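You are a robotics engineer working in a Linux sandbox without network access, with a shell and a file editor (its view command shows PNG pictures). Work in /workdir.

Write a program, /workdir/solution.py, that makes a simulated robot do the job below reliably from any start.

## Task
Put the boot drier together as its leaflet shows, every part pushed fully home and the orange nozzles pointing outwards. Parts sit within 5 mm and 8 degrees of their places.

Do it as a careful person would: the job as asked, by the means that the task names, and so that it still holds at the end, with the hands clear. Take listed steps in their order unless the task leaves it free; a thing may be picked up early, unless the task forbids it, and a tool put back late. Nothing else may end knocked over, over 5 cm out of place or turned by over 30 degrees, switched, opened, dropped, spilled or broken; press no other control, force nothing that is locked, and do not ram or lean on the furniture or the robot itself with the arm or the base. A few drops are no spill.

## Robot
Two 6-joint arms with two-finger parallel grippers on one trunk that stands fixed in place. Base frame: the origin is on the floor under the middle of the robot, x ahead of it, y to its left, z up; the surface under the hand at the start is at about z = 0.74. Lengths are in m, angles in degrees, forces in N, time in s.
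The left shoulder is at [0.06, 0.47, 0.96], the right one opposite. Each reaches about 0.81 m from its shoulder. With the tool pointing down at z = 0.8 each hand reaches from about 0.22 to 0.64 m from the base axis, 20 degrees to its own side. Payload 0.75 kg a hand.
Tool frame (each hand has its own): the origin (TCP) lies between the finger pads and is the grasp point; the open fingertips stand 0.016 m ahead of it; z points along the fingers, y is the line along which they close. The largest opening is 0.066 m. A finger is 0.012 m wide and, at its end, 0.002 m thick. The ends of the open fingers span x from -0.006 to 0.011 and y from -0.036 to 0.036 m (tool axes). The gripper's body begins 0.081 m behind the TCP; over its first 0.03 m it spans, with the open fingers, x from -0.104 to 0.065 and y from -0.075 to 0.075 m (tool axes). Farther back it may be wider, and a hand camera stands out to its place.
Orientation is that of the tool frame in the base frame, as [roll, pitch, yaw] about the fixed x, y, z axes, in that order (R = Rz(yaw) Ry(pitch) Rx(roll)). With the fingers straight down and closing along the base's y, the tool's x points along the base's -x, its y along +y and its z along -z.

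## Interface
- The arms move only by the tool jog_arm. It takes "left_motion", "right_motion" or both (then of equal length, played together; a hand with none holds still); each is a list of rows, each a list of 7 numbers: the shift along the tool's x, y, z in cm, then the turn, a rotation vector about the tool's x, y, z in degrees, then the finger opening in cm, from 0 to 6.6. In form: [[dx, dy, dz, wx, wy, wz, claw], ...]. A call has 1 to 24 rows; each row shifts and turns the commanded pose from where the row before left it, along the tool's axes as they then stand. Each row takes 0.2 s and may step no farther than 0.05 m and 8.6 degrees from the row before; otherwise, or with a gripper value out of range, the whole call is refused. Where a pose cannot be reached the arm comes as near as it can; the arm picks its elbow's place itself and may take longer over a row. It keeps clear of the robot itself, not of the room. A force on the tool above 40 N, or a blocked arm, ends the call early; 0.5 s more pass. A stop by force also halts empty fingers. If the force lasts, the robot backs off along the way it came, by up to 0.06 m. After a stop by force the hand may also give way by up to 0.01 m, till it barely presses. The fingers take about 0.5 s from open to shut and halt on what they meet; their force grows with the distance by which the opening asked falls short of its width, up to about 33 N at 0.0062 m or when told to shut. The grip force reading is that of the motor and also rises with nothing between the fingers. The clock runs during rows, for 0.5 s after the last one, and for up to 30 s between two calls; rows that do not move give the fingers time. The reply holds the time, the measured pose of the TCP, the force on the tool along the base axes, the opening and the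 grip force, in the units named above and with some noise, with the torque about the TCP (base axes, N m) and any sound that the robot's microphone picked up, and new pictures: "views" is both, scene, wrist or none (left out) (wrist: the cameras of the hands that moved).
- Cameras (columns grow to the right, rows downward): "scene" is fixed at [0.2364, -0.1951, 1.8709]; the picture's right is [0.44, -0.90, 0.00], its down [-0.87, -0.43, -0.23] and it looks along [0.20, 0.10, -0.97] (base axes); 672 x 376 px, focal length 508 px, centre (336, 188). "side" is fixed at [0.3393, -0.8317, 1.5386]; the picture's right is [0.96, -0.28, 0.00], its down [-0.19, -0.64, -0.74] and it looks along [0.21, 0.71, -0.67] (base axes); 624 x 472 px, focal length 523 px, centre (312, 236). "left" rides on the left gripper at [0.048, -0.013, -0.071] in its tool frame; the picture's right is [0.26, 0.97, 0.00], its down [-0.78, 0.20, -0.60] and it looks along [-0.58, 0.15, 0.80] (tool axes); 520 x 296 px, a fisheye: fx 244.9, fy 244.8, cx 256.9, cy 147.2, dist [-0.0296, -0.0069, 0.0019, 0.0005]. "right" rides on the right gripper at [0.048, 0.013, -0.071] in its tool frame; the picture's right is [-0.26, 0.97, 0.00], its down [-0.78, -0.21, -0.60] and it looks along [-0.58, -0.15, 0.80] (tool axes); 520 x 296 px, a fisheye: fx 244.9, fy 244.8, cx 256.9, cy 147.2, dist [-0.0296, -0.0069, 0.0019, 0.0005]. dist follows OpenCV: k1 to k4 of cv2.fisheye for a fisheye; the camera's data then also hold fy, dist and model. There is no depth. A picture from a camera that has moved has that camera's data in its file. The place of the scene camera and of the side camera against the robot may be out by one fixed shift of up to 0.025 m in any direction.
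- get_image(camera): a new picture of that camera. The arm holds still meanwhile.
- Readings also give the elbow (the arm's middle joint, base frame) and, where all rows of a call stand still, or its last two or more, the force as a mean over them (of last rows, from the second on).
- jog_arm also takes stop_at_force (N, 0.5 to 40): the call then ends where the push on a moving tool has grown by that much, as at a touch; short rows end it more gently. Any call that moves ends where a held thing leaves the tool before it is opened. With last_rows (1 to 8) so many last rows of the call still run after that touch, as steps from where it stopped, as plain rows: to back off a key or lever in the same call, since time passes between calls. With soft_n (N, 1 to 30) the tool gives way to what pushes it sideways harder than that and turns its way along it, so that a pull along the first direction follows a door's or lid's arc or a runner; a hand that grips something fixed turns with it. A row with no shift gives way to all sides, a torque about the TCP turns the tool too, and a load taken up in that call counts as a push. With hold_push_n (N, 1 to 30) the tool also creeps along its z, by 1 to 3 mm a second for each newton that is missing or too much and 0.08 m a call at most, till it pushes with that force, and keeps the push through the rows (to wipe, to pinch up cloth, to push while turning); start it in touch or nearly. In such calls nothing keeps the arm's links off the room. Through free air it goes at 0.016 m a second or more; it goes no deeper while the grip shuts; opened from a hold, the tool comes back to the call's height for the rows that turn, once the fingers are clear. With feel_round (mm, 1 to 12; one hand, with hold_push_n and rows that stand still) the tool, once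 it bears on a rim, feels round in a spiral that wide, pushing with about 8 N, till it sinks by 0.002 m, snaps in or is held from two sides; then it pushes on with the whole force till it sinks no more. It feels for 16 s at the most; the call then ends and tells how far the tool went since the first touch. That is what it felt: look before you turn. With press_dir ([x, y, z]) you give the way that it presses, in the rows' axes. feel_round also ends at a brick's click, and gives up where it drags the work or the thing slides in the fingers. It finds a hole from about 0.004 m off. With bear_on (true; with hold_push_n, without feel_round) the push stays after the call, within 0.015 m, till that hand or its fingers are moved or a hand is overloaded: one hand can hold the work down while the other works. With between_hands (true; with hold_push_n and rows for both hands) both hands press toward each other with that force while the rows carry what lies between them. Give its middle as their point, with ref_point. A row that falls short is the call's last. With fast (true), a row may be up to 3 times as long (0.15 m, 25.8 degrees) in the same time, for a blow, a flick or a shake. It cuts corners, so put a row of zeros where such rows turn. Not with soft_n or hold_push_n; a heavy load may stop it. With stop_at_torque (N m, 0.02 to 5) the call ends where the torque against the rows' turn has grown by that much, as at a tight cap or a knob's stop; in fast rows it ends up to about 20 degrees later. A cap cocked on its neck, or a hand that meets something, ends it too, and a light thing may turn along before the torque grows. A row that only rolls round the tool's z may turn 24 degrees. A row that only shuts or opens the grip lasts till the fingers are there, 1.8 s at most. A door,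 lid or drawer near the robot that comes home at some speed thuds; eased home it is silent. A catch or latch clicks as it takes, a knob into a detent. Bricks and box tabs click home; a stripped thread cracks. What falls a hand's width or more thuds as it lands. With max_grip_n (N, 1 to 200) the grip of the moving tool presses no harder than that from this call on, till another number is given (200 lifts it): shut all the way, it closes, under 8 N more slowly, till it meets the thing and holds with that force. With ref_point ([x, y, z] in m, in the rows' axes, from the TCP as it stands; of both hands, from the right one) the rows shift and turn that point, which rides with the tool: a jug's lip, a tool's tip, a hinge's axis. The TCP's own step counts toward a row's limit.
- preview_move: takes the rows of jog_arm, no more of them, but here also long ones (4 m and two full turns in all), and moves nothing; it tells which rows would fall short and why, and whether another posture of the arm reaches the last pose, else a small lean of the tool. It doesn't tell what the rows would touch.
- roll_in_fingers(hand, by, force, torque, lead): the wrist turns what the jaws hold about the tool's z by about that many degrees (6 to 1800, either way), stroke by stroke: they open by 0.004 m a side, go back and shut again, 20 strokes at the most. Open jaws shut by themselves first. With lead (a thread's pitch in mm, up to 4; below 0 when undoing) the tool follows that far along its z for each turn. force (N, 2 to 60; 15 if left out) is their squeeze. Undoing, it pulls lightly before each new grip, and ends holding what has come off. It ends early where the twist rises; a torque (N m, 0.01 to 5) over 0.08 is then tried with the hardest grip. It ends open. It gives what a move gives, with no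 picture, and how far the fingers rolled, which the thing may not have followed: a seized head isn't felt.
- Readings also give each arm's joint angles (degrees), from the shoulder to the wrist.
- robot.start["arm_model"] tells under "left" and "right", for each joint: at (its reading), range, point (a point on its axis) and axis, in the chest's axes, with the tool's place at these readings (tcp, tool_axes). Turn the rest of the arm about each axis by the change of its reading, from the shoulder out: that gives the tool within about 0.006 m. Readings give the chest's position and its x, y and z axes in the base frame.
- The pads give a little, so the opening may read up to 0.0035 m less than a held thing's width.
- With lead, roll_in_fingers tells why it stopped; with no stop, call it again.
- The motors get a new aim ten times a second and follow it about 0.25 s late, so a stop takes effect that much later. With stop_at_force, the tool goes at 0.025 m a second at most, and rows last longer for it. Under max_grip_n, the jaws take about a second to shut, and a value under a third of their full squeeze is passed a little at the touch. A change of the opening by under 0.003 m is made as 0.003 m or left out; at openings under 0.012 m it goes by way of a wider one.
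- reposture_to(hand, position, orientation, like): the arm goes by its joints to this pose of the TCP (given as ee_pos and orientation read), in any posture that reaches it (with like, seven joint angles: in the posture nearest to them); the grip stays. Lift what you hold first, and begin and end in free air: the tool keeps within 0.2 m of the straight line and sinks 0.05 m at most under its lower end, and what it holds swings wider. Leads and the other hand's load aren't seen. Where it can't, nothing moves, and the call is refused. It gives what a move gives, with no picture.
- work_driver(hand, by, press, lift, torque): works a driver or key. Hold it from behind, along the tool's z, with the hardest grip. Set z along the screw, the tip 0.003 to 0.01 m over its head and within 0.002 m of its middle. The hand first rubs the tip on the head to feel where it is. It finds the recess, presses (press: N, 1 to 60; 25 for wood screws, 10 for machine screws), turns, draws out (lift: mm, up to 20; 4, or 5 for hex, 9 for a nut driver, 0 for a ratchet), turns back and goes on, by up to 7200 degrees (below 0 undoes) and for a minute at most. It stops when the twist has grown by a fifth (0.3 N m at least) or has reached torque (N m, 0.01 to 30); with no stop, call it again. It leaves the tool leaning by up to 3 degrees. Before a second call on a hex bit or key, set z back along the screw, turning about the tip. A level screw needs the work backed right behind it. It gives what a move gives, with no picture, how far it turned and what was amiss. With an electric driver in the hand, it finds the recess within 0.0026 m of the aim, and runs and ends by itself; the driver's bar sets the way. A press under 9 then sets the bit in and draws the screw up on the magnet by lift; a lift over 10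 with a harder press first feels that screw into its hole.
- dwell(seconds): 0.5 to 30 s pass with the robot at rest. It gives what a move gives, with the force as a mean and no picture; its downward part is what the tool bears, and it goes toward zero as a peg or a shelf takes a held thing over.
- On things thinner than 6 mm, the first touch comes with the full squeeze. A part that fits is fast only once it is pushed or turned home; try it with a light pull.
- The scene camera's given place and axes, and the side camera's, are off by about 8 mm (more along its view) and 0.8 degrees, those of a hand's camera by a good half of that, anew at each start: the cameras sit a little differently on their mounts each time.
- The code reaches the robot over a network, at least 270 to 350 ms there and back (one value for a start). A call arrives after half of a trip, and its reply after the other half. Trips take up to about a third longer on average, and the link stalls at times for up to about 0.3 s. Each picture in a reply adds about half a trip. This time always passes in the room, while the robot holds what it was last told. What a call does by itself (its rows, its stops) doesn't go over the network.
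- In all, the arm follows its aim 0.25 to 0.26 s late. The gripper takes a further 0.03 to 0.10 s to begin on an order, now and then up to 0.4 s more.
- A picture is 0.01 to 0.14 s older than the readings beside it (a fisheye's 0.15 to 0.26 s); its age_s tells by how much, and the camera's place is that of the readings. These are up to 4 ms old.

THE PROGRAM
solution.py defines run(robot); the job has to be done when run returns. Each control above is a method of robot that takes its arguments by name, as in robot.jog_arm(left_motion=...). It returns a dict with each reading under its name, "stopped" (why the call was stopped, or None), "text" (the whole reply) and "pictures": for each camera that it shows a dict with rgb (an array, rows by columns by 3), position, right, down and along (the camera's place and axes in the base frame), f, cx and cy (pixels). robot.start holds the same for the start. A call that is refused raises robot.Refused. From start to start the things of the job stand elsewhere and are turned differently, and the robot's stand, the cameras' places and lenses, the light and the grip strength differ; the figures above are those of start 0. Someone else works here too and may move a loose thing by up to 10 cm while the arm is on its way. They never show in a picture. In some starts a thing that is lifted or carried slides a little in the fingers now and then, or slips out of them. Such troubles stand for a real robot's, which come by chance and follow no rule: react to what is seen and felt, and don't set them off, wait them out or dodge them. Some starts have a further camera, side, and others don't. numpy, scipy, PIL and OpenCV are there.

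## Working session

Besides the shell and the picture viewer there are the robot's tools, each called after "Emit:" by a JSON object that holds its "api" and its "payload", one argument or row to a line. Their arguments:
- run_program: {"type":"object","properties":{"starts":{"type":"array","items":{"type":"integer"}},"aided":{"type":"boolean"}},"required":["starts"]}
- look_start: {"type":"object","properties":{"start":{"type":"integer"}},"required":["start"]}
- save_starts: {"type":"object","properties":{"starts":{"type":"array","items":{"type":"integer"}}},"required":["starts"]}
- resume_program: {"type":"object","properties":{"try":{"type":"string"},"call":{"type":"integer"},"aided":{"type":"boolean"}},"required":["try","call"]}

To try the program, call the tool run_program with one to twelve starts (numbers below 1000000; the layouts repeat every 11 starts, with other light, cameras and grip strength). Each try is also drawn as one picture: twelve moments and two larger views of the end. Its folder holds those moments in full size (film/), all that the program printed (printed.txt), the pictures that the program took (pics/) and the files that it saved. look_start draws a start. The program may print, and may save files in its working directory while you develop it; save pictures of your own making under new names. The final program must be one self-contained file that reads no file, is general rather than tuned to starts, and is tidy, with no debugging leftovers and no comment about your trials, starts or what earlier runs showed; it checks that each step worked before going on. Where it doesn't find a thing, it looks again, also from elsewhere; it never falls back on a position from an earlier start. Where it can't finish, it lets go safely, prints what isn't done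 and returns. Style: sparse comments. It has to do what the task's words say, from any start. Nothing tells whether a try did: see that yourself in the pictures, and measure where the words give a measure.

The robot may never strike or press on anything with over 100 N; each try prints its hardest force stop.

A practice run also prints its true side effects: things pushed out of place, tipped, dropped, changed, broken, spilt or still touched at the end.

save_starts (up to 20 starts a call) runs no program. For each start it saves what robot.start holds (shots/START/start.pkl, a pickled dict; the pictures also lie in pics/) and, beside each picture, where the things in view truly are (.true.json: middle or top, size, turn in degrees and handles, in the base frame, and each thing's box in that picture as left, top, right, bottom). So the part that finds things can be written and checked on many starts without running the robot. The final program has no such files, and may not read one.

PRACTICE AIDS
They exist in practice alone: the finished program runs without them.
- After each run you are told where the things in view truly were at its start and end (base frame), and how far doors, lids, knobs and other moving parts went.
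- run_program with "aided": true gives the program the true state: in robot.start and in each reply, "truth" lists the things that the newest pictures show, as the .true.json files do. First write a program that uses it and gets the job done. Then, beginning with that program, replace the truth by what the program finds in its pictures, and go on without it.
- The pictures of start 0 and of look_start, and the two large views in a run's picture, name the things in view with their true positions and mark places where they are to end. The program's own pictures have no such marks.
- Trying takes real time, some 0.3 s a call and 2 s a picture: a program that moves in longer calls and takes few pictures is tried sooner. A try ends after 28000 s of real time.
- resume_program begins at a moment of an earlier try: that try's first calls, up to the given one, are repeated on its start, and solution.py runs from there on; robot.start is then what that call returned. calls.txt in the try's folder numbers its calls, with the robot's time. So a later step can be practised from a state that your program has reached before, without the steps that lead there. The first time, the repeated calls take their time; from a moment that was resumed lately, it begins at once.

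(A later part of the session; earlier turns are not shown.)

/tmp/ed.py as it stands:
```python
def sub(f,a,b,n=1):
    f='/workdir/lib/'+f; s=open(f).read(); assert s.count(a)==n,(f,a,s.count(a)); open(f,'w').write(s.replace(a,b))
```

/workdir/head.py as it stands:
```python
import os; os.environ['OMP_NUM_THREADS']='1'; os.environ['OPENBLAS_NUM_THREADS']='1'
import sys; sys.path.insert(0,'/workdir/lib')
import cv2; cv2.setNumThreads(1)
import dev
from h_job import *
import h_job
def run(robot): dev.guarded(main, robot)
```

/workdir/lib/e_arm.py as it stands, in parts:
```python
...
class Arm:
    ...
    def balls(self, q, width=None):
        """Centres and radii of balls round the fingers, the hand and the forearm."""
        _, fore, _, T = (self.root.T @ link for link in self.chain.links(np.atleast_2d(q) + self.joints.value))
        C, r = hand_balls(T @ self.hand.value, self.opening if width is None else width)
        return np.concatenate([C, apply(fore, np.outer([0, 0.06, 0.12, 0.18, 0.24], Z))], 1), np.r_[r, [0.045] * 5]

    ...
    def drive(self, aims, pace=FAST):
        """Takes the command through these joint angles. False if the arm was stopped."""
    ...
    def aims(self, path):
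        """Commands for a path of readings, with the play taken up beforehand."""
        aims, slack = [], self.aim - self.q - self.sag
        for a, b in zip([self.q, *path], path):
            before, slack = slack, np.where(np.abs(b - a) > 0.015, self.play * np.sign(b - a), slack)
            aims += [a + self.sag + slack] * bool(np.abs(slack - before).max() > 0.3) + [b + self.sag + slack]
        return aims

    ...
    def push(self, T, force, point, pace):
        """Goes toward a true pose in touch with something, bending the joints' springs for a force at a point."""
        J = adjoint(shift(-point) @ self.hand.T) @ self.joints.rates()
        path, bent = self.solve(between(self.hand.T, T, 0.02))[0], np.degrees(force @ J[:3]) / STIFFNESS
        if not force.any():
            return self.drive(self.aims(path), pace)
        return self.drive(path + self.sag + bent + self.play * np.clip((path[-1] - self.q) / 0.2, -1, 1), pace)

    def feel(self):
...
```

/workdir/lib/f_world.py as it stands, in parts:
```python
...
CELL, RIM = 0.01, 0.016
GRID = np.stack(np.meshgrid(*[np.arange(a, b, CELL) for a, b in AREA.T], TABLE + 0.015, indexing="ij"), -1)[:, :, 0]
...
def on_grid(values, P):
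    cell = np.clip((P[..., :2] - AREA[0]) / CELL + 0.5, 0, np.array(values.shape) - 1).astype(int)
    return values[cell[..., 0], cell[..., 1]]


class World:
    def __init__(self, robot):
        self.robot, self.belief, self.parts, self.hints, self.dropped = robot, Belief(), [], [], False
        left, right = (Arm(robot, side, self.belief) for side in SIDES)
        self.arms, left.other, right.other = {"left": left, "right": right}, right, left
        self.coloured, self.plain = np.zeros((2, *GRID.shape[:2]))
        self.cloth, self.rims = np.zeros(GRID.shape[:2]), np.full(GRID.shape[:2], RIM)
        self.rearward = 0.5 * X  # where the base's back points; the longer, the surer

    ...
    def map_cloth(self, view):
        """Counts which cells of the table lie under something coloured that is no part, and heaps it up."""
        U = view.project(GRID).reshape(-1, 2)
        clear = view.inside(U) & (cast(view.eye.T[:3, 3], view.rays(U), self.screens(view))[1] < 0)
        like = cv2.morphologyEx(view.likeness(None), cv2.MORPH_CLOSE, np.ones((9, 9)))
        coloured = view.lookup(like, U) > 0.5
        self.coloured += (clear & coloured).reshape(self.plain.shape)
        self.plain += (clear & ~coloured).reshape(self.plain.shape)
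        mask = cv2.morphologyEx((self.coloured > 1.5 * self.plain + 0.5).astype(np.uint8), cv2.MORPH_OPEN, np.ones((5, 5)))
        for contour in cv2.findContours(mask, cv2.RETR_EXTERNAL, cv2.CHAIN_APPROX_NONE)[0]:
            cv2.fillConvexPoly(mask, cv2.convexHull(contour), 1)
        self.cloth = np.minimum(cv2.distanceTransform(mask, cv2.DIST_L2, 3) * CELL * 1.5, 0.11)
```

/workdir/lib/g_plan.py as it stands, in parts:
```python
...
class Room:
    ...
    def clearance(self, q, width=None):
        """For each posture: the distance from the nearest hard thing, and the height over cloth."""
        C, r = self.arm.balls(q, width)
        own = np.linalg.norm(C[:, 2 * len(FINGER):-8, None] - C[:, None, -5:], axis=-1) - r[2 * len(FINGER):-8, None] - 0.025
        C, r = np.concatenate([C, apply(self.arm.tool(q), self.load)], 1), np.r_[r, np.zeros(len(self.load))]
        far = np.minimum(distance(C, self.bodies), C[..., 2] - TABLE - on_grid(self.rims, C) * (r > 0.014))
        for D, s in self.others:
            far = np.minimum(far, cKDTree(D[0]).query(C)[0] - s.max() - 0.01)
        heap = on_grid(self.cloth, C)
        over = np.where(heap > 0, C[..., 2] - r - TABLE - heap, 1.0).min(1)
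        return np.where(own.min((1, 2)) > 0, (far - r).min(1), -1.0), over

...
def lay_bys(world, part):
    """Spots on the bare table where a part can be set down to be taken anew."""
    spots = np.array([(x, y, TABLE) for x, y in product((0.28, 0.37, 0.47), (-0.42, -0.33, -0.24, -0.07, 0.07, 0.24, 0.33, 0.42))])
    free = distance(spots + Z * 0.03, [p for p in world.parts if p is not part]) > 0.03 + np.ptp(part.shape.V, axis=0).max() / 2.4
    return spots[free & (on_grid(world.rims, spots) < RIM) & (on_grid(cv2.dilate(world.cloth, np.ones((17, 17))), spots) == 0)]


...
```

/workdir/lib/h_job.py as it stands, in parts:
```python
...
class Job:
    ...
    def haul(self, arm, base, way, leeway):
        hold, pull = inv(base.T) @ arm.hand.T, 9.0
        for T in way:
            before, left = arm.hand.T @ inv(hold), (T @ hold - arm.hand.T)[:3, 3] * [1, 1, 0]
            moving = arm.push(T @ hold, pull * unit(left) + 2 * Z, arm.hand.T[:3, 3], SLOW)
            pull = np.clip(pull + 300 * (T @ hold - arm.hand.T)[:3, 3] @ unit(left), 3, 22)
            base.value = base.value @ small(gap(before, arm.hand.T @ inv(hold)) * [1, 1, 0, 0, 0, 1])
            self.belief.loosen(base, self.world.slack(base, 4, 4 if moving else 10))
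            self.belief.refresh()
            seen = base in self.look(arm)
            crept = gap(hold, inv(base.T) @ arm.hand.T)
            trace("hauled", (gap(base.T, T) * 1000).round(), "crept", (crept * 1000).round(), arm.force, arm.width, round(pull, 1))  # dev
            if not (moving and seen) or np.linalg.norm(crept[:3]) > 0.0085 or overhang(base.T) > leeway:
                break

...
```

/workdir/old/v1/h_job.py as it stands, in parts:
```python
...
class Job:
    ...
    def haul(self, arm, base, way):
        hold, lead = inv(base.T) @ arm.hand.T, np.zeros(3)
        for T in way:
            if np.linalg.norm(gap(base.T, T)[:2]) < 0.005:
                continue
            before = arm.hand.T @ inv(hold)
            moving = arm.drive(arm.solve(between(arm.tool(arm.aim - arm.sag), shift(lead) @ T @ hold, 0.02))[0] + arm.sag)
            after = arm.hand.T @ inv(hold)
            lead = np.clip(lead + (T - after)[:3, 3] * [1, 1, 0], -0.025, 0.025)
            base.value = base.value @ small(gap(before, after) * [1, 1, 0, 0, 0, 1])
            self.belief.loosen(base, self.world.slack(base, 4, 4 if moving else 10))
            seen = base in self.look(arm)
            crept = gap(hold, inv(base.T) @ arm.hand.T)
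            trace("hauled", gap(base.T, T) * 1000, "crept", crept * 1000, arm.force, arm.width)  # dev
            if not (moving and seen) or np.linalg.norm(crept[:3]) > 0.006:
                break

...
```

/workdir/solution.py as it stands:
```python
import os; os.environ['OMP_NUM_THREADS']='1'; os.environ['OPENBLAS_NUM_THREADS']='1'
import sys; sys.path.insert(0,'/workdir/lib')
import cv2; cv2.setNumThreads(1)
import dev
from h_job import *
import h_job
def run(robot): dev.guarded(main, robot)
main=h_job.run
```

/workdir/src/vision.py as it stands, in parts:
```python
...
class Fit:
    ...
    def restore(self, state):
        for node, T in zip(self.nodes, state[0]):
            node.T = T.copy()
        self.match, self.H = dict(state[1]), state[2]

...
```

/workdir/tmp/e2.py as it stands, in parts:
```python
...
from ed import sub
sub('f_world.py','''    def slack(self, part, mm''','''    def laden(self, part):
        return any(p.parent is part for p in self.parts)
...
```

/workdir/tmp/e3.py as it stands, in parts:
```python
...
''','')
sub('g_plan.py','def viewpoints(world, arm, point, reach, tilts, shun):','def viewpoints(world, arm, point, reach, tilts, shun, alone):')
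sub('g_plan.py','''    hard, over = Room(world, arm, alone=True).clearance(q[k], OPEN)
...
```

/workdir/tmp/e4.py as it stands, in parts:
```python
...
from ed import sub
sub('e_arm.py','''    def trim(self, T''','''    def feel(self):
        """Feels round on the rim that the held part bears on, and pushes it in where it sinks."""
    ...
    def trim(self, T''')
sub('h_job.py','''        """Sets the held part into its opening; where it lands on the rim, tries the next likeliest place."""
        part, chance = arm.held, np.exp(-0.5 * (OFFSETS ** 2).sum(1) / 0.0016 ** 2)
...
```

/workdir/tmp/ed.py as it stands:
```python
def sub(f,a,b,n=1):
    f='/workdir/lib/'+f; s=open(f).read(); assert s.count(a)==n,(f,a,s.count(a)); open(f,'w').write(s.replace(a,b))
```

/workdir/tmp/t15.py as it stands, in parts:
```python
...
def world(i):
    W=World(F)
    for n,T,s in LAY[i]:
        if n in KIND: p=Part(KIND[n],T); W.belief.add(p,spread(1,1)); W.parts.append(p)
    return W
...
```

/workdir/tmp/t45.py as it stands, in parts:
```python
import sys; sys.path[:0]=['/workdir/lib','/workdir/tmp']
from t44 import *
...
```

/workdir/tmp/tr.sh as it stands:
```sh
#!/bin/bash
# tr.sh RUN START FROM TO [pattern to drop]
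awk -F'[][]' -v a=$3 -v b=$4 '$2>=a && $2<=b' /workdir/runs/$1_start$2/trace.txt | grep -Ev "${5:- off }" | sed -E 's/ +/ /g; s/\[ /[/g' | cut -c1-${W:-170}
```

```bash
cd /workdir && python - <<'E'
import pickle,numpy as np,glob
np.set_printoptions(suppress=True,precision=1,linewidth=200)
L=pickle.load(open(f'/workdir/runs/032_start66/loads.pkl','rb'))
for c,side,aim,q,f,t,st in L:
    if side=='right' and (c<=101): print(c,aim-q,q.round(),f)
E
W=150 tmp/tr.sh 032 66 70 104 ' off |probe|facing|track'
```

```text
4 [-0.6 -0.7 -0.3 -0.1  0.1 -0.6] [  0. -23. 109.  -0.  94.   0.] [5.1 1.3 2.7]
8 [-0.  -0.5 -1.2  0.2 -0.  -0.2] [47. 21. 80. -5. 51. 10.] [-5.4 -6.9 -2.4]
12 [-0.4 -1.6 -0.3  0.5  0.3 -0.6] [ 10.  13.  84.  11.  73. -52.] [8.3 1.6 1.2]
18 [-0.2 -0.3 -1.4  0.3  0.4 -0.3] [ -2.  42.  43.  27. 101. -99.] [-13.6   1.6  -3.1]
20 [ 0.3 -2.  -0.5 -0.1  0.1 -0.1] [  29.   35.   44.    9.   97. -144.] [14.2  7.1  4.1]
24 [-0.1 -2.  -0.   0.6 -0.1  0.5] [ -25.   23.   75.   26.   90. -109.] [ 9.2 -4.8  0.8]
28 [ 0.2 -1.9 -0.1 -0.2 -0.2  0.3] [ 47.  22.  78. -29.  71.  73.] [ 4.4  3.1 -0.9]
30 [-0.2 -1.5 -0.1 -0.1 -0.1 -0.2] [ 20.   6. 101.  -7.  60.  22.] [7.4 4.  1. ]
52 [ 0.3 -0.3 -1.1 -0.4  0.1 -0.1] [ 51.  36.  78. -39.  48. -82.] [-5.4 -7.3  1.7]
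53 [ 0.4 -0.8 -0.5 -0.7 -0.1  0. ] [  58.   44.   72.  -46.   46. -105.] [-4.4 -7.7  2. ]
56 [-0.4 -0.7 -0.6 -0.1 -0.4 -0.1] [  57.   47.   70.  -47.   44. -106.] [-5.5 -6.8  2.9]
57 [-0.4 -0.7 -0.6  0.2 -0.1 -0.1] [  57.   47.   70.  -47.   44. -105.] [-3.5 -4.   2.8]
58 [-0.3 -0.7 -0.6  0.1  0.3 -0.2] [  57.   47.   70.  -47.   44. -105.] [-2.5 -2.   2.3]
60 [-0.3 -0.9 -0.5 -0.  -0.3 -0.3] [  55.   52.   64.  -45.   43. -107.] [-6.8 -9.3  3.4]
61 [-0.3 -0.9 -0.7  0.   0.3 -0.4] [  55.   52.   64.  -45.   43. -107.] [-3.5 -3.8  1.2]
62 [-0.3 -0.9 -1.   0.1  0.6 -0.5] [  55.   52.   64.  -45.   43. -107.] [-2.4 -3.3  1.7]
64 [ 4.6 -2.3  0.8 -0.2 -0.6 -0.1] [ 58.  49.  72. -49.  46. -97.] [13.3  4.  -4.1]
66 [ 5.9 -2.2  0.2  0.8 -0.7 -0.8] [ 63.  45.  79. -52.  48. -88.] [14.3  1.9 -4.4]
68 [ 6.6 -2.5  0.9  0.6 -0.1  0.5] [ 68.  43.  84. -52.  50. -82.] [13.4  1.7 -0.2]
70 [-0.3 -1.4 -0.1 -0.9  0.6  0.9] [ 69.  43.  83. -51.  50. -83.] [-7.  -5.   2.3]
72 [ 1.6 -2.9  1.2 -0.   0.6  1.1] [ 70.  37.  85. -50.  55. -85.] [ 3.1  8.6 -4.4]
74 [ 1.4 -2.4 -0.2  0.1  0.2  1.1] [ 74.  30.  82. -23.  66. -98.] [ 0.2 -0.6 -5.3]
77 [ 0.7 -0.9  0.7  0.  -0.   1.6] [ 72.  35.  83. -25.  59. -97.] [-0.7  0.6  2.8]
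78 [ 0.9 -1.4  0.8  0.1 -0.4  1.8] [ 72.  35.  83. -24.  59. -97.] [-1.9 -5.4  2. ]
79 [ 0.9 -2.6  0.6  0.   0.   1.4] [ 72.  35.  83. -24.  58. -97.] [ 0.5  6.8 -3.3]
81 [ 0.9 -1.1  0.4 -0.6 -0.3  2. ] [ 71.  39.  82. -25.  55. -97.] [-2.4 -7.1  1.9]
82 [ 0.9 -1.1  0.4 -0.2  0.3  1.4] [ 71.  39.  82. -25.  56. -97.] [-1.7 -3.7  1. ]
84 [ 5.1 -2.5  0.3  1.   0.5  0.2] [ 76.  36.  88. -26.  56. -89.] [10.7  8.  -6.7]
86 [ 1.2 -1.9  0.8 -0.3  0.1  1.5] [ 76.  36.  89. -26.  56. -88.] [1.9 9.8 0.1]
88 [ 1.9 -2.  -0.9 -0.1  0.8  1.3] [ 78.  30.  89. -24.  62. -89.] [ 0.8  0.7 -4.2]
90 [ 0.8 -1.4  0.5 -0.  -1.1  1.9] [ 70.  40.  64.   4.  58. -19.] [ -3.5 -10.1   1.1]
93 [ 1.6 -1.5  0.8 -0.6 -1.3  1.8] [ 70.  47.  61.   4.  54. -19.] [ -3.6 -10.7   0.2]
95 [ 1.4 -1.3  0.3 -0.2 -0.8  1.5] [ 70.  52.  58.   3.  52. -18.] [ -3.6 -11.6   1.8]
97 [-1.  -2.9  1.9 -0.2 -0.1  1.2] [ 70.  45.  70.   6.  47. -23.] [ 2.1 18.  -4.8]
99 [-1.9 -2.8  1.5 -0.8 -0.5  1.7] [ 68.  40.  80.   9.  44. -29.] [ 0.3 16.1 -5. ]
101 [ 1.2 -2.   0.8 -0.3 -0.4  1.7] [ 68.  40.  81.   9.  43. -29.] [ 0.6  3.3 -4.6]
[73] base left [-0.072 0.043 -0.001 0.005 0.004 0.004]
[73] haul right False 3.4 [0.07 -0.043 0.076] [0. 0.342 -0.94 ] [1. 0. 0.] 1
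[82] grasp miss [-0.44 -0.426 0.188 3.01 -10.639 12.303]
[83] gripped base 0.035 0.0345 32.2
[85] hauled [-8. -4. 1. -9. -4. 68.] crept [-2. 0. 1. 6. -7. -45.] [10.7 8. -6.7] 0.0355 9.1
[89] base left [-0.059 -0.001 -0.001 0.008 0.004 -0.071]
[89] haul right True 0.2 [-0.067 -0.04 0.076] [-0.342 0. -0.94 ] [0. -1. 0.] 2
[95] grasp miss [0.604 -0.312 0.213 -1.608 6.71 0.515]
[96] gripped base 0.0269 0.0265 32.5
[98] hauled [4. 6. 0. -0. 3. -18.] crept [4. -0. 0. 0. 9. 7.] [2.1 18. -4.8] 0.0269 9.0
[100] hauled [4. 6. 0. -3. 4. -22.] crept [6. -0. -0. -8. 15. 9.] [0.3 16.1 -5. ] 0.0269 8.7
[104] base left [-0.004 -0.005 -0. 0.007 -0.005 0.016]
[104] FETCH filter 3.2 right [0.64 -0.275 0.742] 0 [0. -0.342 -0.94 ] 0.0395 askew 0
```

```bash
cd /workdir && cat > tmp/t50.py <<'E'
import sys; sys.path[:0]=['/workdir/lib']
import pickle,glob,numpy as np,dev
from h_job import *
d=sys.argv[1]
ck=sorted(glob.glob(f'/workdir/runs/{d}/ck/*.pkl'),key=lambda f:int(f.split('/')[-1][:-4]))[-1]
job=dev.restore(ck,None)
L=pickle.load(open(f'/workdir/runs/{d}/loads.pkl','rb'))
c0=np.array(eval(sys.argv[2])); last={}; out=[]
for c,side,aim,q,f,t,st in L:
    Q=np.linspace(last.get(side,q),q,6); last[side]=q
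    C,r=job.arms[side].balls(Q)
    D=np.linalg.norm(C-c0,axis=-1)-r; i=np.unravel_index(D.argmin(),D.shape)
    out.append((D.min(),c,side,i,C[i]))
for o in sorted(out,key=lambda o:o[0])[:6]: print(o)
E
python tmp/t50.py 032_start70 "0.583,-0.45,0.77"
```

```text
(0.048652149215699006, 280, 'right', (5, 25), array([ 0.601, -0.389,  0.816]))
(0.048652149215699006, 282, 'right', (0, 25), array([ 0.601, -0.389,  0.816]))
(0.04925732540059859, 279, 'right', (4, 25), array([ 0.6  , -0.393,  0.823]))
(0.05072685285075114, 275, 'right', (5, 25), array([ 0.595, -0.408,  0.838]))
(0.05072685285075114, 276, 'right', (0, 25), array([ 0.595, -0.408,  0.838]))
(0.05276099037792299, 277, 'right', (5, 25), array([ 0.597, -0.408,  0.84 ]))
```

View /workdir/runs/032_start70/film.png

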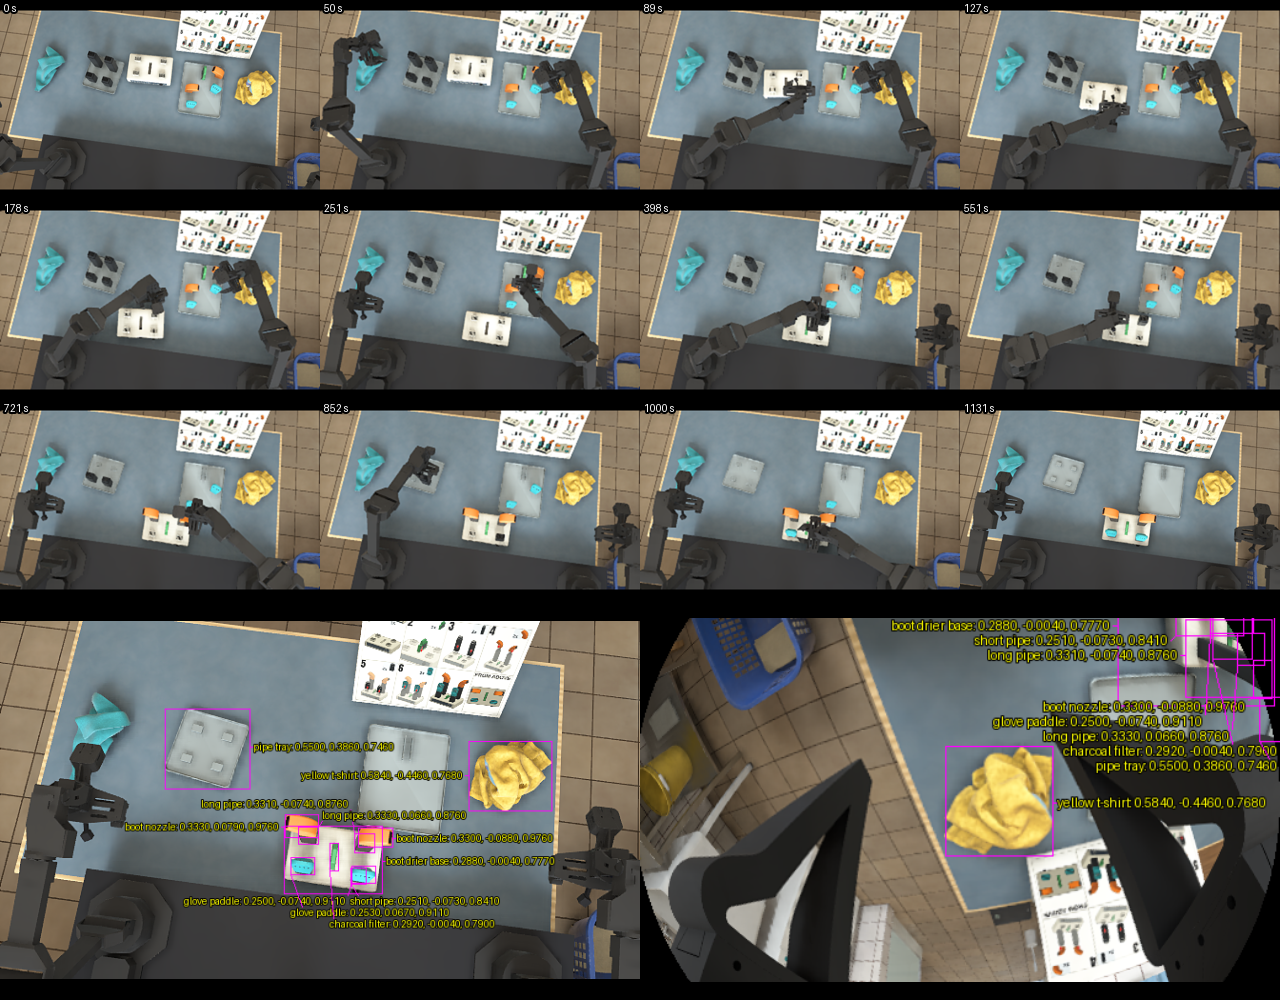

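```bash
cd /workdir && python - <<'E'
import sys; sys.path[:0]=['/workdir/lib']
import pickle,glob,numpy as np,dev
from h_job import *
ck=sorted(glob.glob(f'/workdir/runs/032_start70/ck/*.pkl'),key=lambda f:int(f.split('/')[-1][:-4]))[-1]
job=dev.restore(ck,None)
w=job.world
i0,i1=int((0.46-0.19)/0.01),int((0.70-0.19)/0.01); j0,j1=int((-0.58+0.7)/0.01),int((-0.33+0.7)/0.01)
for i in range(i0,i1,2): print(round(0.19+i*0.01,2),''.join(f'{int(v*100):3d}' for v in w.cloth[i,j0:j1]))
print('    ',''.join(f'{int(round(70-j)):3d}' for j in range(j0,j1)))
E
python - <<'E'
import json,glob
for f in glob.glob('/workdir/shots/*/pics/*scene.true.json')[:3]+glob.glob('/workdir/shots/*/*scene*.true.json')[:3]:
    d=json.load(open(f)); d=d if isinstance(d,list) else d.get('things',d)
    for t in d:
        if 'shirt' in t['name'] or 'towel' in t['name']: print({k:t[k] for k in t if k in('name','size','centre','top')})
E
```

```text
0.46   0  0  0  0  0  0  0  0  0  0  0  0  0  0  0  0  0  0  0  0  0  0  0  0
0.48   0  0  0  0  0  0  0  0  0  0  0  0  0  0  0  0  0  0  0  0  0  0  0  0
0.5   0  0  0  0  0  0  0  0  0  0  1  1  1  2  2  2  2  2  2  2  2  2  1  0
0.52   0  0  0  0  1  1  2  2  2  2  3  4  4  4  5  5  5  5  5  5  5  4  2  1
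0.54   0  0  0  0  1  2  4  5  5  5  6  6  7  7  8  8  8  8  8  7  5  4  2  1
0.56   0  0  0  0  1  2  4  5  7  8  9  9 10 10 11 11 10  9  7  6  4  3  2  1
0.58   0  0  0  0  1  2  3  4  6  7  9 10 11 11 11 10  9  7  6  4  3  2  1  0
0.6   0  0  0  0  0  1  2  3  4  6  7  9 10 11 10  9  7  6  4  3  2  1  0  0
0.62   0  0  0  0  0  0  1  2  3  4  6  7  9 10  9  7  6  4  3  2  1  0  0  0
0.64   0  0  0  0  0  0  0  1  2  3  4  6  7  8  7  6  4  3  2  1  0  0  0  0
0.66   0  0  0  0  0  0  0  0  1  2  3  4  4  5  5  4  3  2  1  0  0  0  0  0
0.68   0  0  0  0  0  0  0  0  0  0  1  1  2  2  2  2  2  1  0  0  0  0  0  0
      58 57 56 55 54 53 52 51 50 49 48 47 46 45 44 43 42 41 40 39 38 37 36 35
{'name': 'yellow t-shirt', 'centre': [0.583, -0.451, 0.772]}
{'name': 'teal towel', 'centre': [0.555, 0.492, 0.761]}
```

```bash
cd /workdir && python - <<'E'
import sys; sys.path[:0]=['/workdir/tmp']
from ed import sub
sub('f_world.py',"self.cloth, self.rims = np.zeros(GRID.shape[:2]), np.full(GRID.shape[:2], RIM)","self.cloth, self.rims = np.full(GRID.shape[:2], np.inf), np.full(GRID.shape[:2], RIM)")
sub('f_world.py','"""Counts which cells of the table lie under something coloured that is no part, and heaps it up."""','"""Maps the distance from cloth, which is whatever coloured thing on the table is no part."""')
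sub('f_world.py',"""        self.cloth = np.minimum(cv2.distanceTransform(mask, cv2.DIST_L2, 3) * CELL * 1.5, 0.11)""",
"""        outside, within = (cv2.distanceTransform(m, cv2.DIST_L2, 3) * CELL for m in (1 - mask, mask))
        self.cloth = outside - within""")
sub('g_plan.py',"""        heap = on_grid(self.cloth, C)
""","""        heap = np.minimum(r - 1.5 * on_grid(self.cloth, C), 0.11)
""")
sub('g_plan.py',"(on_grid(cv2.dilate(world.cloth, np.ones((17, 17))), spots) == 0)]","(on_grid(world.cloth, spots) > 0.085)]")
sub('e_arm.py',"""        if not force.any():
            return self.drive(self.aims(path), pace)
""","""        if not force.any():
            return self.drive(self.aims(path), pace)
        self.adrift |= bool(np.linalg.norm(J[:3] @ bent) > 0.03)
""")
import cv2,numpy as np
print(cv2.distanceTransform(np.ones((5,5),np.uint8),cv2.DIST_L2,3)[0]*0.01*1.5)
E
cat tmp/t45.py; cat stress.txt
```

```text
[5.104235e+36 5.104235e+36 5.104235e+36 5.104235e+36 5.104235e+36]
import sys; sys.path[:0]=['/workdir/lib','/workdir/tmp']
from t44 import *
rng=np.random.default_rng(int(sys.argv[1])); t0=time.time(); n=bad=0
if sys.argv[1]=='0':
    job=dev.restore('runs/024_start37/ck/351.pkl',None); job.steps=[s for s in job.steps if not s.part]; print(dry(job))
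ds=[d for d in sorted(glob.glob('runs/024_*'))]
while time.time()-t0<330:
    d=rng.choice(ds); job=dev.restore(first_ck(d) if d[-2:]!='37' else d+'/ck/76.pkl',None); w=job.world
    w.put(job.base,None,WORKPLACE,SEATED)
    p=rng.choice([p for p in w.parts if p.kind is not BASE]); a=rng.uniform(0,7)
    T=shift(rng.uniform(0.04,0.1)*np.array([np.cos(a),np.sin(a),0]))@p.T@turn(Z,rng.uniform(-40,40))
    P=apply(T,p.shape.P)
    if distance(P,[o for o in w.parts if o is not p]).min()<0.012 or P[:,0].max()>0.69 or on_grid(w.cloth,P).max()>0: continue
    w.put(p,None,T,SEATED); out=dry(job); n+=1
    if any('was' in o or 'clear' in o for o in out): print(d[-2:],p.kind.name,T[:2,3].round(2),int(heading(T[:,0])),*[o for o in out if len(o)>4],flush=True)
print(n)
import random
_rng = random.Random(int(os.getcwd().split('start')[-1].split('_')[0]) + 1)
_go, _deliver = Job.go, Job.deliver
def go(self, arm, q, alone=True):
    part = arm.held
    if part and getattr(self, 'drop_at', None) is not None:
        share, self.drop_at = self.drop_at, None
        path = [arm.q, *Room(self.world, arm).route(q)]
        fine = np.vstack([np.linspace(a, b, 20)[1:] for a, b in zip(path, path[1:])])
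        if share > 0.02: arm.follow(list(fine[:max(1, int(share * len(fine)))][::-1][::6][::-1]))
        dev.trace('DROP', part.kind.name, round(share, 2), part.T[:3, 3].round(3))
        arm.grip(min(OPEN, arm.width + 0.012)); arm.grip(0.0); self.patience += 1
        raise Trouble('test drop')
    _go(self, arm, q, alone)
def deliver(self, arm, step):
    done = self.__dict__.setdefault('tried', [])
    if self.steps.index(step) not in done:
        done.append(self.steps.index(step))
        if _rng.random() < 0.4: self.drop_at = _rng.choice([0, 0, _rng.random(), _rng.random(), 1])
    _deliver(self, arm, step)
Job.go, Job.deliver = go, deliver
main=h_job.run
```

```bash
cd /workdir && for f in runs/*/trace.txt; do n=$(grep -c "left the tool" $f); d=$(grep -c "DROP" $f); [ $n != 0 -o $d != 0 ] && echo "$f left=$n drop=$d $(grep -B30 'left the tool' $f | grep -o 'gripped [a-z]*' | tail -1)"; done; for s in 73 74; do W=130 tmp/tr.sh 032 $s 58 90 ' off |probe|facing|track|refit|base left|grasp miss'; echo; done
```

```text
runs/020_start25/trace.txt left=2 drop=0 gripped nozzle
runs/021_start25/trace.txt left=1 drop=0 gripped base
runs/021_start27/trace.txt left=2 drop=0 gripped long
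runs/023_start30/trace.txt left=0 drop=5 
runs/023_start31/trace.txt left=0 drop=2 
runs/023_start32/trace.txt left=1 drop=4 gripped nozzle
runs/023_start34/trace.txt left=2 drop=2 gripped paddle
runs/024_start38/trace.txt left=2 drop=0 gripped nozzle
runs/025_start57/trace.txt left=1 drop=0 gripped base
runs/031_start63/trace.txt left=1 drop=0 gripped base
runs/032_start71/trace.txt left=1 drop=0 gripped base
runs/032_start73/trace.txt left=1 drop=0 gripped base
runs/032_start74/trace.txt left=1 drop=0 gripped base
[59] gripped base 0.0352 0.0345 23.6
[61] hauled [-7. -11. 0. -5. -2. 90.] crept [-5. 0. 1. 13. -13. -59.] [12.2 4.9 -3.7] 0.0359 9.4
[63] hauled [-7. -18. 1. -12. -2. 137.] crept [-8. 1. -0. 32. -22. -101.] [13.2 5.4 -5.3] 0.0369 10.8
[64] >> jog_arm stopped in row 8 (right hand): the held thing left the tool; the commanded pose is now the measured one []
[65] hauled [16. 26. 1. -14. -2. 55.] crept [-7. 9. -3. 32. -36. -101.] [-1.7 -3.5 0.4] 0.0 3.0
[69] forget base [0.268 0.065 0.738]
[79] haul left False 0.5 [-0.07 -0.043 0.076] [0. 0.342 -0.94 ] [1. 0. 0.] 2
[88] forget base [0.332 0.039 0.74 ]

[64] gripped base 0.0352 0.0345 25.1
[66] hauled [8. -15. -0. 2. 6. -67.] crept [3. 0. -2. 27. -4. 37.] [14.8 -7.5 -1.5] 0.0352 11.1
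[68] hauled [7. -21. -1. 6. 0. -157.] crept [6. 2. -4. 91. -7. 108.] [13.9 -4.1 0.6] 0.0366 12.6
[69] >> jog_arm stopped in row 6 (left hand): the held thing left the tool; the commanded pose is now the measured one []
[70] hauled [-36. 28. -1. 7. -0. -48.] crept [14. 14. -1. 88. 14. 107.] [0.8 0.4 -0.3] 0.0 3.0
[74] forget base [0.354 -0.118 0.741]
[90] haul right False 1.6 [0.07 0.04 0.076] [0. 0. -1.] [1. 0. 0.] 3
```

```bash
cd /workdir && python - <<'E'
import sys; sys.path[:0]=['/workdir/tmp']
from ed import sub
sub('h_job.py',"np.linalg.norm(crept[:3]) > 0.0085","np.linalg.norm(crept[:3]) > 0.006")
E
for f in 020_start25 021_start27 023_start32 023_start34 024_start38; do echo $f; grep -E "gripped|DELIVER|left the tool|hover|plunge" runs/$f/trace.txt | grep -B2 "left the tool" | cut -c1-70; done; cat head.py stress.txt > solution.py
```

```text
020_start25
[396] plunge 0 [0. 0.] [ 0.3 -0.4 20.6 -2.6  3.9 -0. ] doubt [ 1.6  1.
[418] gripped nozzle 0.0335 0.0345 27.0
[419]    >> jog_arm stopped in row 9 (right hand): the held thing left
h_job.Trouble: the right arm did not get there: stopped in row 9 (righ
021_start27
[226] hover [-1.   0.1 -5.7  7.1  0.8  0.6]
[230] DELIVER long pipe 0.0
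[235]    >> jog_arm stopped in row 7 (left hand): the held thing left 
[235] TROUBLE the left arm did not get there: stopped in row 7 (left h
023_start32
[327] gripped nozzle 0.0337 0.0345 23.4
[329] DELIVER nozzle 0.8
[330]    >> jog_arm stopped in row 6 (right hand): the held thing left
023_start34
[468] gripped paddle 0.0143 0.016 19.8
[470] DELIVER paddle 0.4
[483]    >> jog_arm stopped in row 9 (right hand): the held thing left
[483] TROUBLE the right arm did not get there: stopped in row 9 (right
024_start38
[288] gripped nozzle 0.0335 0.0345 25.0
[290] DELIVER nozzle 0.0
[292]    >> jog_arm stopped in row 7 (right hand): the held thing left
[292] TROUBLE the right arm did not get there: stopped in row 7 (right
```

Emit:
{"api": "run_program", "payload": {
  "starts": [76,77,78,79,80,81],
  "aided": true
}}

```text
start 76: the program ran to its end; ended at 588 s after 272 calls; force stops 0; side effects: boots long1 is still touched; picture: runs/033_start76/film.png
truly, at the start (base frame, m): boot drier base middle [0.601, 0.133, 0.777], turned -94.0 degrees; long pipe middle [0.605, 0.479, 0.823], turned -99.0 degrees; short pipe middle [0.516, 0.493, 0.788], turned -99.0 degrees; boot nozzle middle [0.555, -0.104, 0.783], turned -90.0 degrees; glove paddle middle [0.47, -0.108, 0.788], turned -90.0 degrees; long pipe middle [0.591, 0.39, 0.823], turned -99.0 degrees; short pipe middle [0.502, 0.404, 0.788], turned -99.0 degrees; boot nozzle middle [0.537, -0.222, 0.783], turned -63.0 degrees; glove paddle middle [0.483, -0.328, 0.784], turned 51.0 degrees; charcoal filter middle [0.655, -0.16, 0.774], turned -90.0 degrees; nozzle tray middle [0.565, -0.16, 0.748], turned -90.0 degrees
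truly, at the end (base frame, m): boot drier base middle [0.287, -0.009, 0.777], turned -91.0 degrees; long pipe middle [0.605, 0.479, 0.823], turned -99.0 degrees; short pipe middle [0.516, 0.493, 0.788], turned -99.0 degrees; boot nozzle middle [0.555, -0.104, 0.783], turned -90.0 degrees; glove paddle middle [0.47, -0.108, 0.788], turned -90.0 degrees; long pipe middle [0.589, 0.39, 0.865], turned -99.0 degrees; short pipe middle [0.502, 0.404, 0.788], turned -99.0 degrees; boot nozzle middle [0.537, -0.222, 0.783], turned -63.0 degrees; glove paddle middle [0.483, -0.328, 0.784], turned 51.0 degrees; charcoal filter middle [0.291, -0.009, 0.79], turned -91.0 degrees; pipe tray middle [0.553, 0.442, 0.746], turned -99.0 degrees; nozzle tray middle [0.565, -0.16, 0.748], turned -90.0 degrees; teal towel middle [0.555, 0.692, 0.761], its own corners [[0.572, 0.7, 0.743], [0.666, 0.731, 0.754], [0.521, 0.717, 0.777], [0.407, 0.75, 0.743]], 24% lying open
EXC TypeError: Value after * must be an iterable, not NoneType

start 77: the program ran to its end; ended at 1085 s after 480 calls; force stops 0; side effects: none; picture: runs/033_start77/film.png
truly, at the start (base frame, m): boot drier base middle [0.587, 0.042, 0.777], turned -83.0 degrees; long pipe middle [0.582, 0.335, 0.823], turned -89.0 degrees; short pipe middle [0.492, 0.334, 0.788], turned -89.0 degrees; boot nozzle middle [0.526, -0.228, 0.783], turned -84.0 degrees; glove paddle middle [0.442, -0.241, 0.788], turned -84.0 degrees; long pipe middle [0.583, 0.245, 0.823], turned -89.0 degrees; short pipe middle [0.493, 0.244, 0.788], turned -89.0 degrees; boot nozzle middle [0.537, -0.333, 0.783], turned -84.0 degrees; glove paddle middle [0.467, -0.325, 0.788], turned -45.0 degrees; charcoal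 filter middle [0.631, -0.273, 0.774], turned -84.0 degrees; pipe tray middle [0.538, 0.289, 0.746], turned -89.0 degrees; nozzle tray middle [0.542, -0.283, 0.748], turned -84.0 degrees
truly, at the end (base frame, m): boot drier base middle [0.284, -0.003, 0.777], turned -90.0 degrees; long pipe middle [0.327, 0.067, 0.876], turned 90.0 degrees; short pipe middle [0.248, -0.073, 0.841], turned 90.0 degrees; boot nozzle middle [0.327, 0.081, 0.976], turned 90.0 degrees; glove paddle middle [0.248, -0.073, 0.911], turned -91.0 degrees; long pipe middle [0.328, -0.073, 0.876], turned -90.0 degrees; short pipe middle [0.248, 0.067, 0.841], turned -90.0 degrees; boot nozzle middle [0.329, -0.087, 0.976], turned -90.0 degrees; glove paddle middle [0.248, 0.067, 0.911], turned -90.0 degrees; charcoal filter middle [0.288, -0.003, 0.79], turned -90.0 degrees; teal towel middle [0.555, 0.592, 0.761], its own corners [[0.572, 0.6, 0.743], [0.666, 0.631, 0.754], [0.521, 0.617, 0.777], [0.407, 0.65, 0.743]], 24% lying open; yellow t-shirt middle [0.583, -0.551, 0.772], its own corners (two of the hem, then the upper outer ends) [[0.504, -0.555, 0.741], [0.576, -0.547, 0.741], [0.632, -0.649, 0.741], [0.528, -0.474, 0.741]], the middle of its top edge [0.667, -0.573, 0.745], 21% lying open
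test drop
the long pipe slipped out of the fingers

start 78: the program ran to its end; ended at 1935 s after 729 calls; force stops 0; side effects: boots short0 is still touched; picture: runs/033_start78/film.png
truly, at the start (base frame, m): boot drier base middle [0.588, 0.067, 0.777], turned -95.0 degrees; long pipe middle [0.595, 0.379, 0.823], turned -84.0 degrees; short pipe middle [0.506, 0.369, 0.788], turned -84.0 degrees; boot nozzle middle [0.521, -0.146, 0.783], turned -90.0 degrees; glove paddle middle [0.436, -0.149, 0.788], turned -90.0 degrees; long pipe middle [0.605, 0.289, 0.823], turned -84.0 degrees; short pipe middle [0.515, 0.28, 0.788], turned -84.0 degrees; boot nozzle middle [0.619, -0.272, 0.783], turned 22.0 degrees; glove paddle middle [0.467, -0.367, 0.784], turned 113.0 degrees; charcoal filter middle [0.621, -0.202, 0.774], turned -90.0 degrees; yellow t-shirt middle [0.583, -0.501, 0.772], its own corners (two of the hem, then the upper outer ends) [[0.504, -0.505, 0.741], [0.576, -0.497, 0.741], [0.632, -0.599, 0.741], [0.528, -0.424, 0.741]], the middle of its top edge [0.667, -0.523, 0.745], 21% lying open
truly, at the end (base frame, m): boot drier base middle [0.284, -0.014, 0.777], turned -91.0 degrees; long pipe middle [0.327, -0.085, 0.876], turned -91.0 degrees; short pipe middle [0.203, -0.082, 0.835], turned 89.0 degrees; boot nozzle middle [0.327, -0.098, 0.976], turned -91.0 degrees; glove paddle middle [0.436, -0.149, 0.788], turned -90.0 degrees; long pipe middle [0.329, 0.055, 0.876], turned -90.0 degrees; short pipe middle [0.515, 0.28, 0.788], turned -84.0 degrees; boot nozzle middle [0.329, 0.069, 0.976], turned 90.0 degrees; glove paddle middle [0.467, -0.367, 0.784], turned 113.0 degrees; charcoal filter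 middle [0.288, -0.013, 0.79], turned 89.0 degrees; yellow t-shirt middle [0.583, -0.501, 0.772], its own corners (two of the hem, then the upper outer ends) [[0.504, -0.505, 0.741], [0.576, -0.497, 0.741], [0.632, -0.599, 0.741], [0.528, -0.424, 0.741]], the middle of its top edge [0.667, -0.523, 0.745], 21% lying open; teal towel middle [0.555, 0.642, 0.761], its own corners [[0.572, 0.65, 0.743], [0.666, 0.681, 0.754], [0.521, 0.667, 0.777], [0.407, 0.7, 0.743]], 24% lying open
test drop
the filter slipped out of the fingers
test drop
the nozzle slipped out of the fingers
test drop
the short pipe slipped out of the fingers
not found: short pipe
not found: short pipe
not found: short pipe
not found: short pipe
not done: short pipe, short pipe, paddle, paddle

start 79: the program ran to its end; ended at 1686 s after 607 calls; force stops 0; side effects: none; picture: runs/033_start79/film.png
truly, at the start (base frame, m): boot drier base middle [0.594, 0.043, 0.777], turned -98.0 degrees; long pipe middle [0.603, 0.343, 0.823], turned -100.0 degrees; short pipe middle [0.515, 0.359, 0.788], turned -100.0 degrees; boot nozzle middle [0.535, -0.205, 0.783], turned -98.0 degrees; glove paddle middle [0.45, -0.198, 0.788], turned -98.0 degrees; long pipe middle [0.587, 0.254, 0.823], turned -100.0 degrees; short pipe middle [0.499, 0.27, 0.788], turned -100.0 degrees; boot nozzle middle [0.542, -0.341, 0.783], turned -33.0 degrees; glove paddle middle [0.649, -0.341, 0.788], turned 89.0 degrees; charcoal filter middle [0.626, -0.274, 0.774], turned -98.0 degrees; yellow t-shirt middle [0.583, -0.551, 0.772], its own corners (two of the hem, then the upper outer ends) [[0.504, -0.555, 0.741], [0.576, -0.547, 0.741], [0.632, -0.649, 0.741], [0.528, -0.474, 0.741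]], the middle of its top edge [0.667, -0.573, 0.745], 21% lying open; teal towel middle [0.555, 0.592, 0.761], its own corners [[0.572, 0.6, 0.743], [0.666, 0.631, 0.754], [0.521, 0.617, 0.777], [0.407, 0.65, 0.743]], 24% lying open
truly, at the end (base frame, m): boot drier base middle [0.281, -0.018, 0.777], turned -90.0 degrees; long pipe middle [0.308, 0.018, 0.828], turned 38.0 degrees; short pipe middle [0.515, 0.359, 0.788], turned -100.0 degrees; boot nozzle middle [0.535, -0.205, 0.783], turned -98.0 degrees; glove paddle middle [0.45, -0.198, 0.788], turned -98.0 degrees; long pipe middle [0.587, 0.254, 0.823], turned -100.0 degrees; short pipe middle [0.499, 0.27, 0.788], turned -100.0 degrees; boot nozzle middle [0.542, -0.341, 0.783], turned -33.0 degrees; glove paddle middle [0.649, -0.341, 0.788], turned 89.0 degrees; charcoal filter middle [0.284, -0.019, 0.79], turned -90.0 degrees; yellow t-shirt middle [0.583, -0.551, 0.772], its own corners (two of the hem, then the upper outer ends) [[0.504, -0.555, 0.741], [0.576, -0.547, 0.741], [0.632, -0.649, 0.741], [0.528, -0.474, 0.741]], the middle of its top edge [0.667, -0.573, 0.745], 21% lying open; teal towel middle [0.555, 0.592, 0.761], its own corners [[0.572, 0.6, 0.743], [0.666, 0.631, 0.754], [0.521, 0.617, 0.777], [0.407, 0.65, 0.743]], 24% lying open
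test drop
the filter slipped out of the fingers
the filter jammed on its way home
the filter jammed on its way home
the filter jammed on its way home
the filter jammed on its way home
test drop
the long pipe slipped out of the fingers
not found: long pipe
not found: long pipe
not found: long pipe
not done: long pipe, long pipe, nozzle, nozzle, short pipe, short pipe, paddle, paddle

start 80: the program ran to its end; ended at 2365 s after 872 calls; force stops 0; side effects: boots paddle0 is still touched; boots short1 is still touched; picture: runs/033_start80/film.png
truly, at the start (base frame, m): boot drier base middle [0.579, 0.127, 0.777], turned -90.0 degrees; long pipe middle [0.602, 0.412, 0.823], turned -93.0 degrees; short pipe middle [0.512, 0.416, 0.788], turned -93.0 degrees; boot nozzle middle [0.551, -0.1, 0.783], turned -92.0 degrees; glove paddle middle [0.465, -0.102, 0.788], turned -92.0 degrees; long pipe middle [0.597, 0.322, 0.823], turned -93.0 degrees; short pipe middle [0.507, 0.326, 0.788], turned -93.0 degrees; boot nozzle middle [0.68, -0.21, 0.783], turned -5.0 degrees; glove paddle middle [0.474, -0.306, 0.784], turned 126.0 degrees; charcoal filter middle [0.649, -0.159, 0.774], turned -92.0 degrees; nozzle tray middle [0.559, -0.156, 0.748], turned -92.0 degrees; teal towel middle [0.555, 0.692, 0.761], its own corners [[0.572, 0.7, 0.743], [0.666, 0.731, 0.754], [0.521, 0.717, 0.777], [0.407, 0.75, 0.743]], 24% lying open
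truly, at the end (base frame, m): boot drier base middle [0.276, -0.03, 0.777], turned -98.0 degrees; long pipe middle [0.311, -0.105, 0.876], turned -98.0 degrees; short pipe middle [0.231, -0.095, 0.841], turned 83.0 degrees; boot nozzle middle [0.331, 0.048, 0.976], turned 82.0 degrees; glove paddle middle [0.103, 0.049, 0.849], turned -92.0 degrees; long pipe middle [0.329, 0.034, 0.876], turned -98.0 degrees; short pipe middle [0.174, 0.047, 0.85], turned 88.0 degrees; boot nozzle middle [0.309, -0.119, 0.976], turned -97.0 degrees; glove paddle middle [0.474, -0.306, 0.784], turned 126.0 degrees; charcoal filter middle [0.28, -0.031, 0.79], turned -97.0 degrees; yellow t-shirt middle [0.583, -0.451, 0.772], its own corners (two of the hem, then the upper outer ends) [[0.504, -0.455, 0.741], [0.576, -0.447, 0.741], [0.632, -0.549, 0.741], [0.528, -0.374, 0.741]], the middle of its top edge [0.667, -0.473, 0.745], 21% lying open; pipe tray middle [0.554, 0.37, 0.746], turned -93.0 degrees
test drop
the nozzle slipped out of the fingers
test drop
the short pipe slipped out of the fingers
the left arm did not get there: stopped in row 8 (left hand): the held thing left the tool; the commanded pose is now the measured one
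the short pipe slipped out of the fingers
the left arm did not get there: stopped in row 7 (left hand): the held thing left the tool; the commanded pose is now the measured one
the short pipe slipped out of the fingers
test drop
the paddle slipped out of the fingers
not found: paddle
not found: short pipe
not found: short pipe
not found: short pipe
not done: short pipe, paddle, paddle

start 81: the program ran to its end; ended at 1454 s after 615 calls; force stops 0; side effects: none; picture: runs/033_start81/film.png
truly, at the start (base frame, m): boot drier base middle [0.598, 0.129, 0.777], turned -88.0 degrees; long pipe middle [0.602, 0.423, 0.823], turned -99.0 degrees; short pipe middle [0.513, 0.437, 0.788], turned -99.0 degrees; boot nozzle middle [0.524, -0.111, 0.783], turned -91.0 degrees; glove paddle middle [0.439, -0.113, 0.788], turned -91.0 degrees; long pipe middle [0.588, 0.334, 0.823], turned -99.0 degrees; short pipe middle [0.499, 0.348, 0.788], turned -99.0 degrees; boot nozzle middle [0.631, -0.241, 0.783], turned 75.0 degrees; glove paddle middle [0.539, -0.236, 0.788], turned -117.0 degrees; charcoal filter middle [0.623, -0.169, 0.774], turned -91.0 degrees; yellow t-shirt middle [0.583, -0.451, 0.772], its own corners (two of the hem, then the upper outer ends) [[0.504, -0.455, 0.741], [0.576, -0.447, 0.741], [0.632, -0.549, 0.741], [0.528, -0.374, 0.741]], the middle of its top edge [0.667, -0.473, 0.745], 21% lying open; pipe tray middle [0.55, 0.386, 0.746], turned -99.0 degrees
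truly, at the end (base frame, m): boot drier base middle [0.281, -0.009, 0.777], turned -91.0 degrees; long pipe middle [0.324, -0.08, 0.876], turned -91.0 degrees; short pipe middle [0.246, 0.061, 0.841], turned 89.0 degrees; boot nozzle middle [0.324, -0.094, 0.976], turned -91.0 degrees; glove paddle middle [0.245, -0.079, 0.911], turned -89.0 degrees; long pipe middle [0.326, 0.06, 0.876], turned -90.0 degrees; short pipe middle [0.245, -0.079, 0.841], turned 90.0 degrees; boot nozzle middle [0.326, 0.074, 0.976], turned 90.0 degrees; glove paddle middle [0.246, 0.061, 0.911], turned -91.0 degrees; charcoal filter middle [0.286, -0.009, 0.79], turned 89.0 degrees; yellow t-shirt middle [0.583, -0.451, 0.772], its own corners (two of the hem, then the upper outer ends) [[0.504, -0.455, 0.741], [0.576, -0.447, 0.741], [0.632, -0.549, 0.741], [0.528, -0.374, 0.741]], the middle of its top edge [0.667, -0.473, 0.745], 21% lying open; pipe tray middle [0.551, 0.386, 0.746], turned -99.0 degrees
test drop
the filter slipped out of the fingers
test drop
the nozzle slipped out of the fingers
test drop
the short pipe slipped out of the fingers
test drop
the short pipe slipped out of the fingers
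missed the short pipe
test drop
the paddle slipped out of the fingers
test drop
```

```bash
cd /workdir && python tmp/ev.py 033 | sed -E 's/\| [0-9]+:[a-z]+ [0-9.]+ [lr] ok[1-9] (z\S+)/\1/g; s/TROUBLE test drop//g' | cut -c1-420; python - <<'E'
import cv2,glob,numpy as np
I=[]
for s in (78,79,80):
    im=cv2.imread(f'/workdir/runs/033_start{s}/film.png')
    I.append(im[620:980,0:640])
I.append(np.zeros_like(I[0]))
cv2.imwrite('/workdir/tmp/a.png',np.vstack([np.hstack(I[:2]),np.hstack(I[2:])]))
E
ls runs/033_start78/film
```

```text
00_0s.png
01_65s.png
02_116s.png
03_186s.png
04_303s.png
05_467s.png
06_645s.png
07_848s.png
08_1056s.png
09_1310s.png
10_1621s.png
11_1935s.pngTraceback (most recent call last):
  File "/workdir/tmp/ev.py", line 22, in <module>
    print(d.split('/')[-1],L[-2].split()[0],s)
                           ~~~~~~~~~~~~~^^^
IndexError: list index out of range
```

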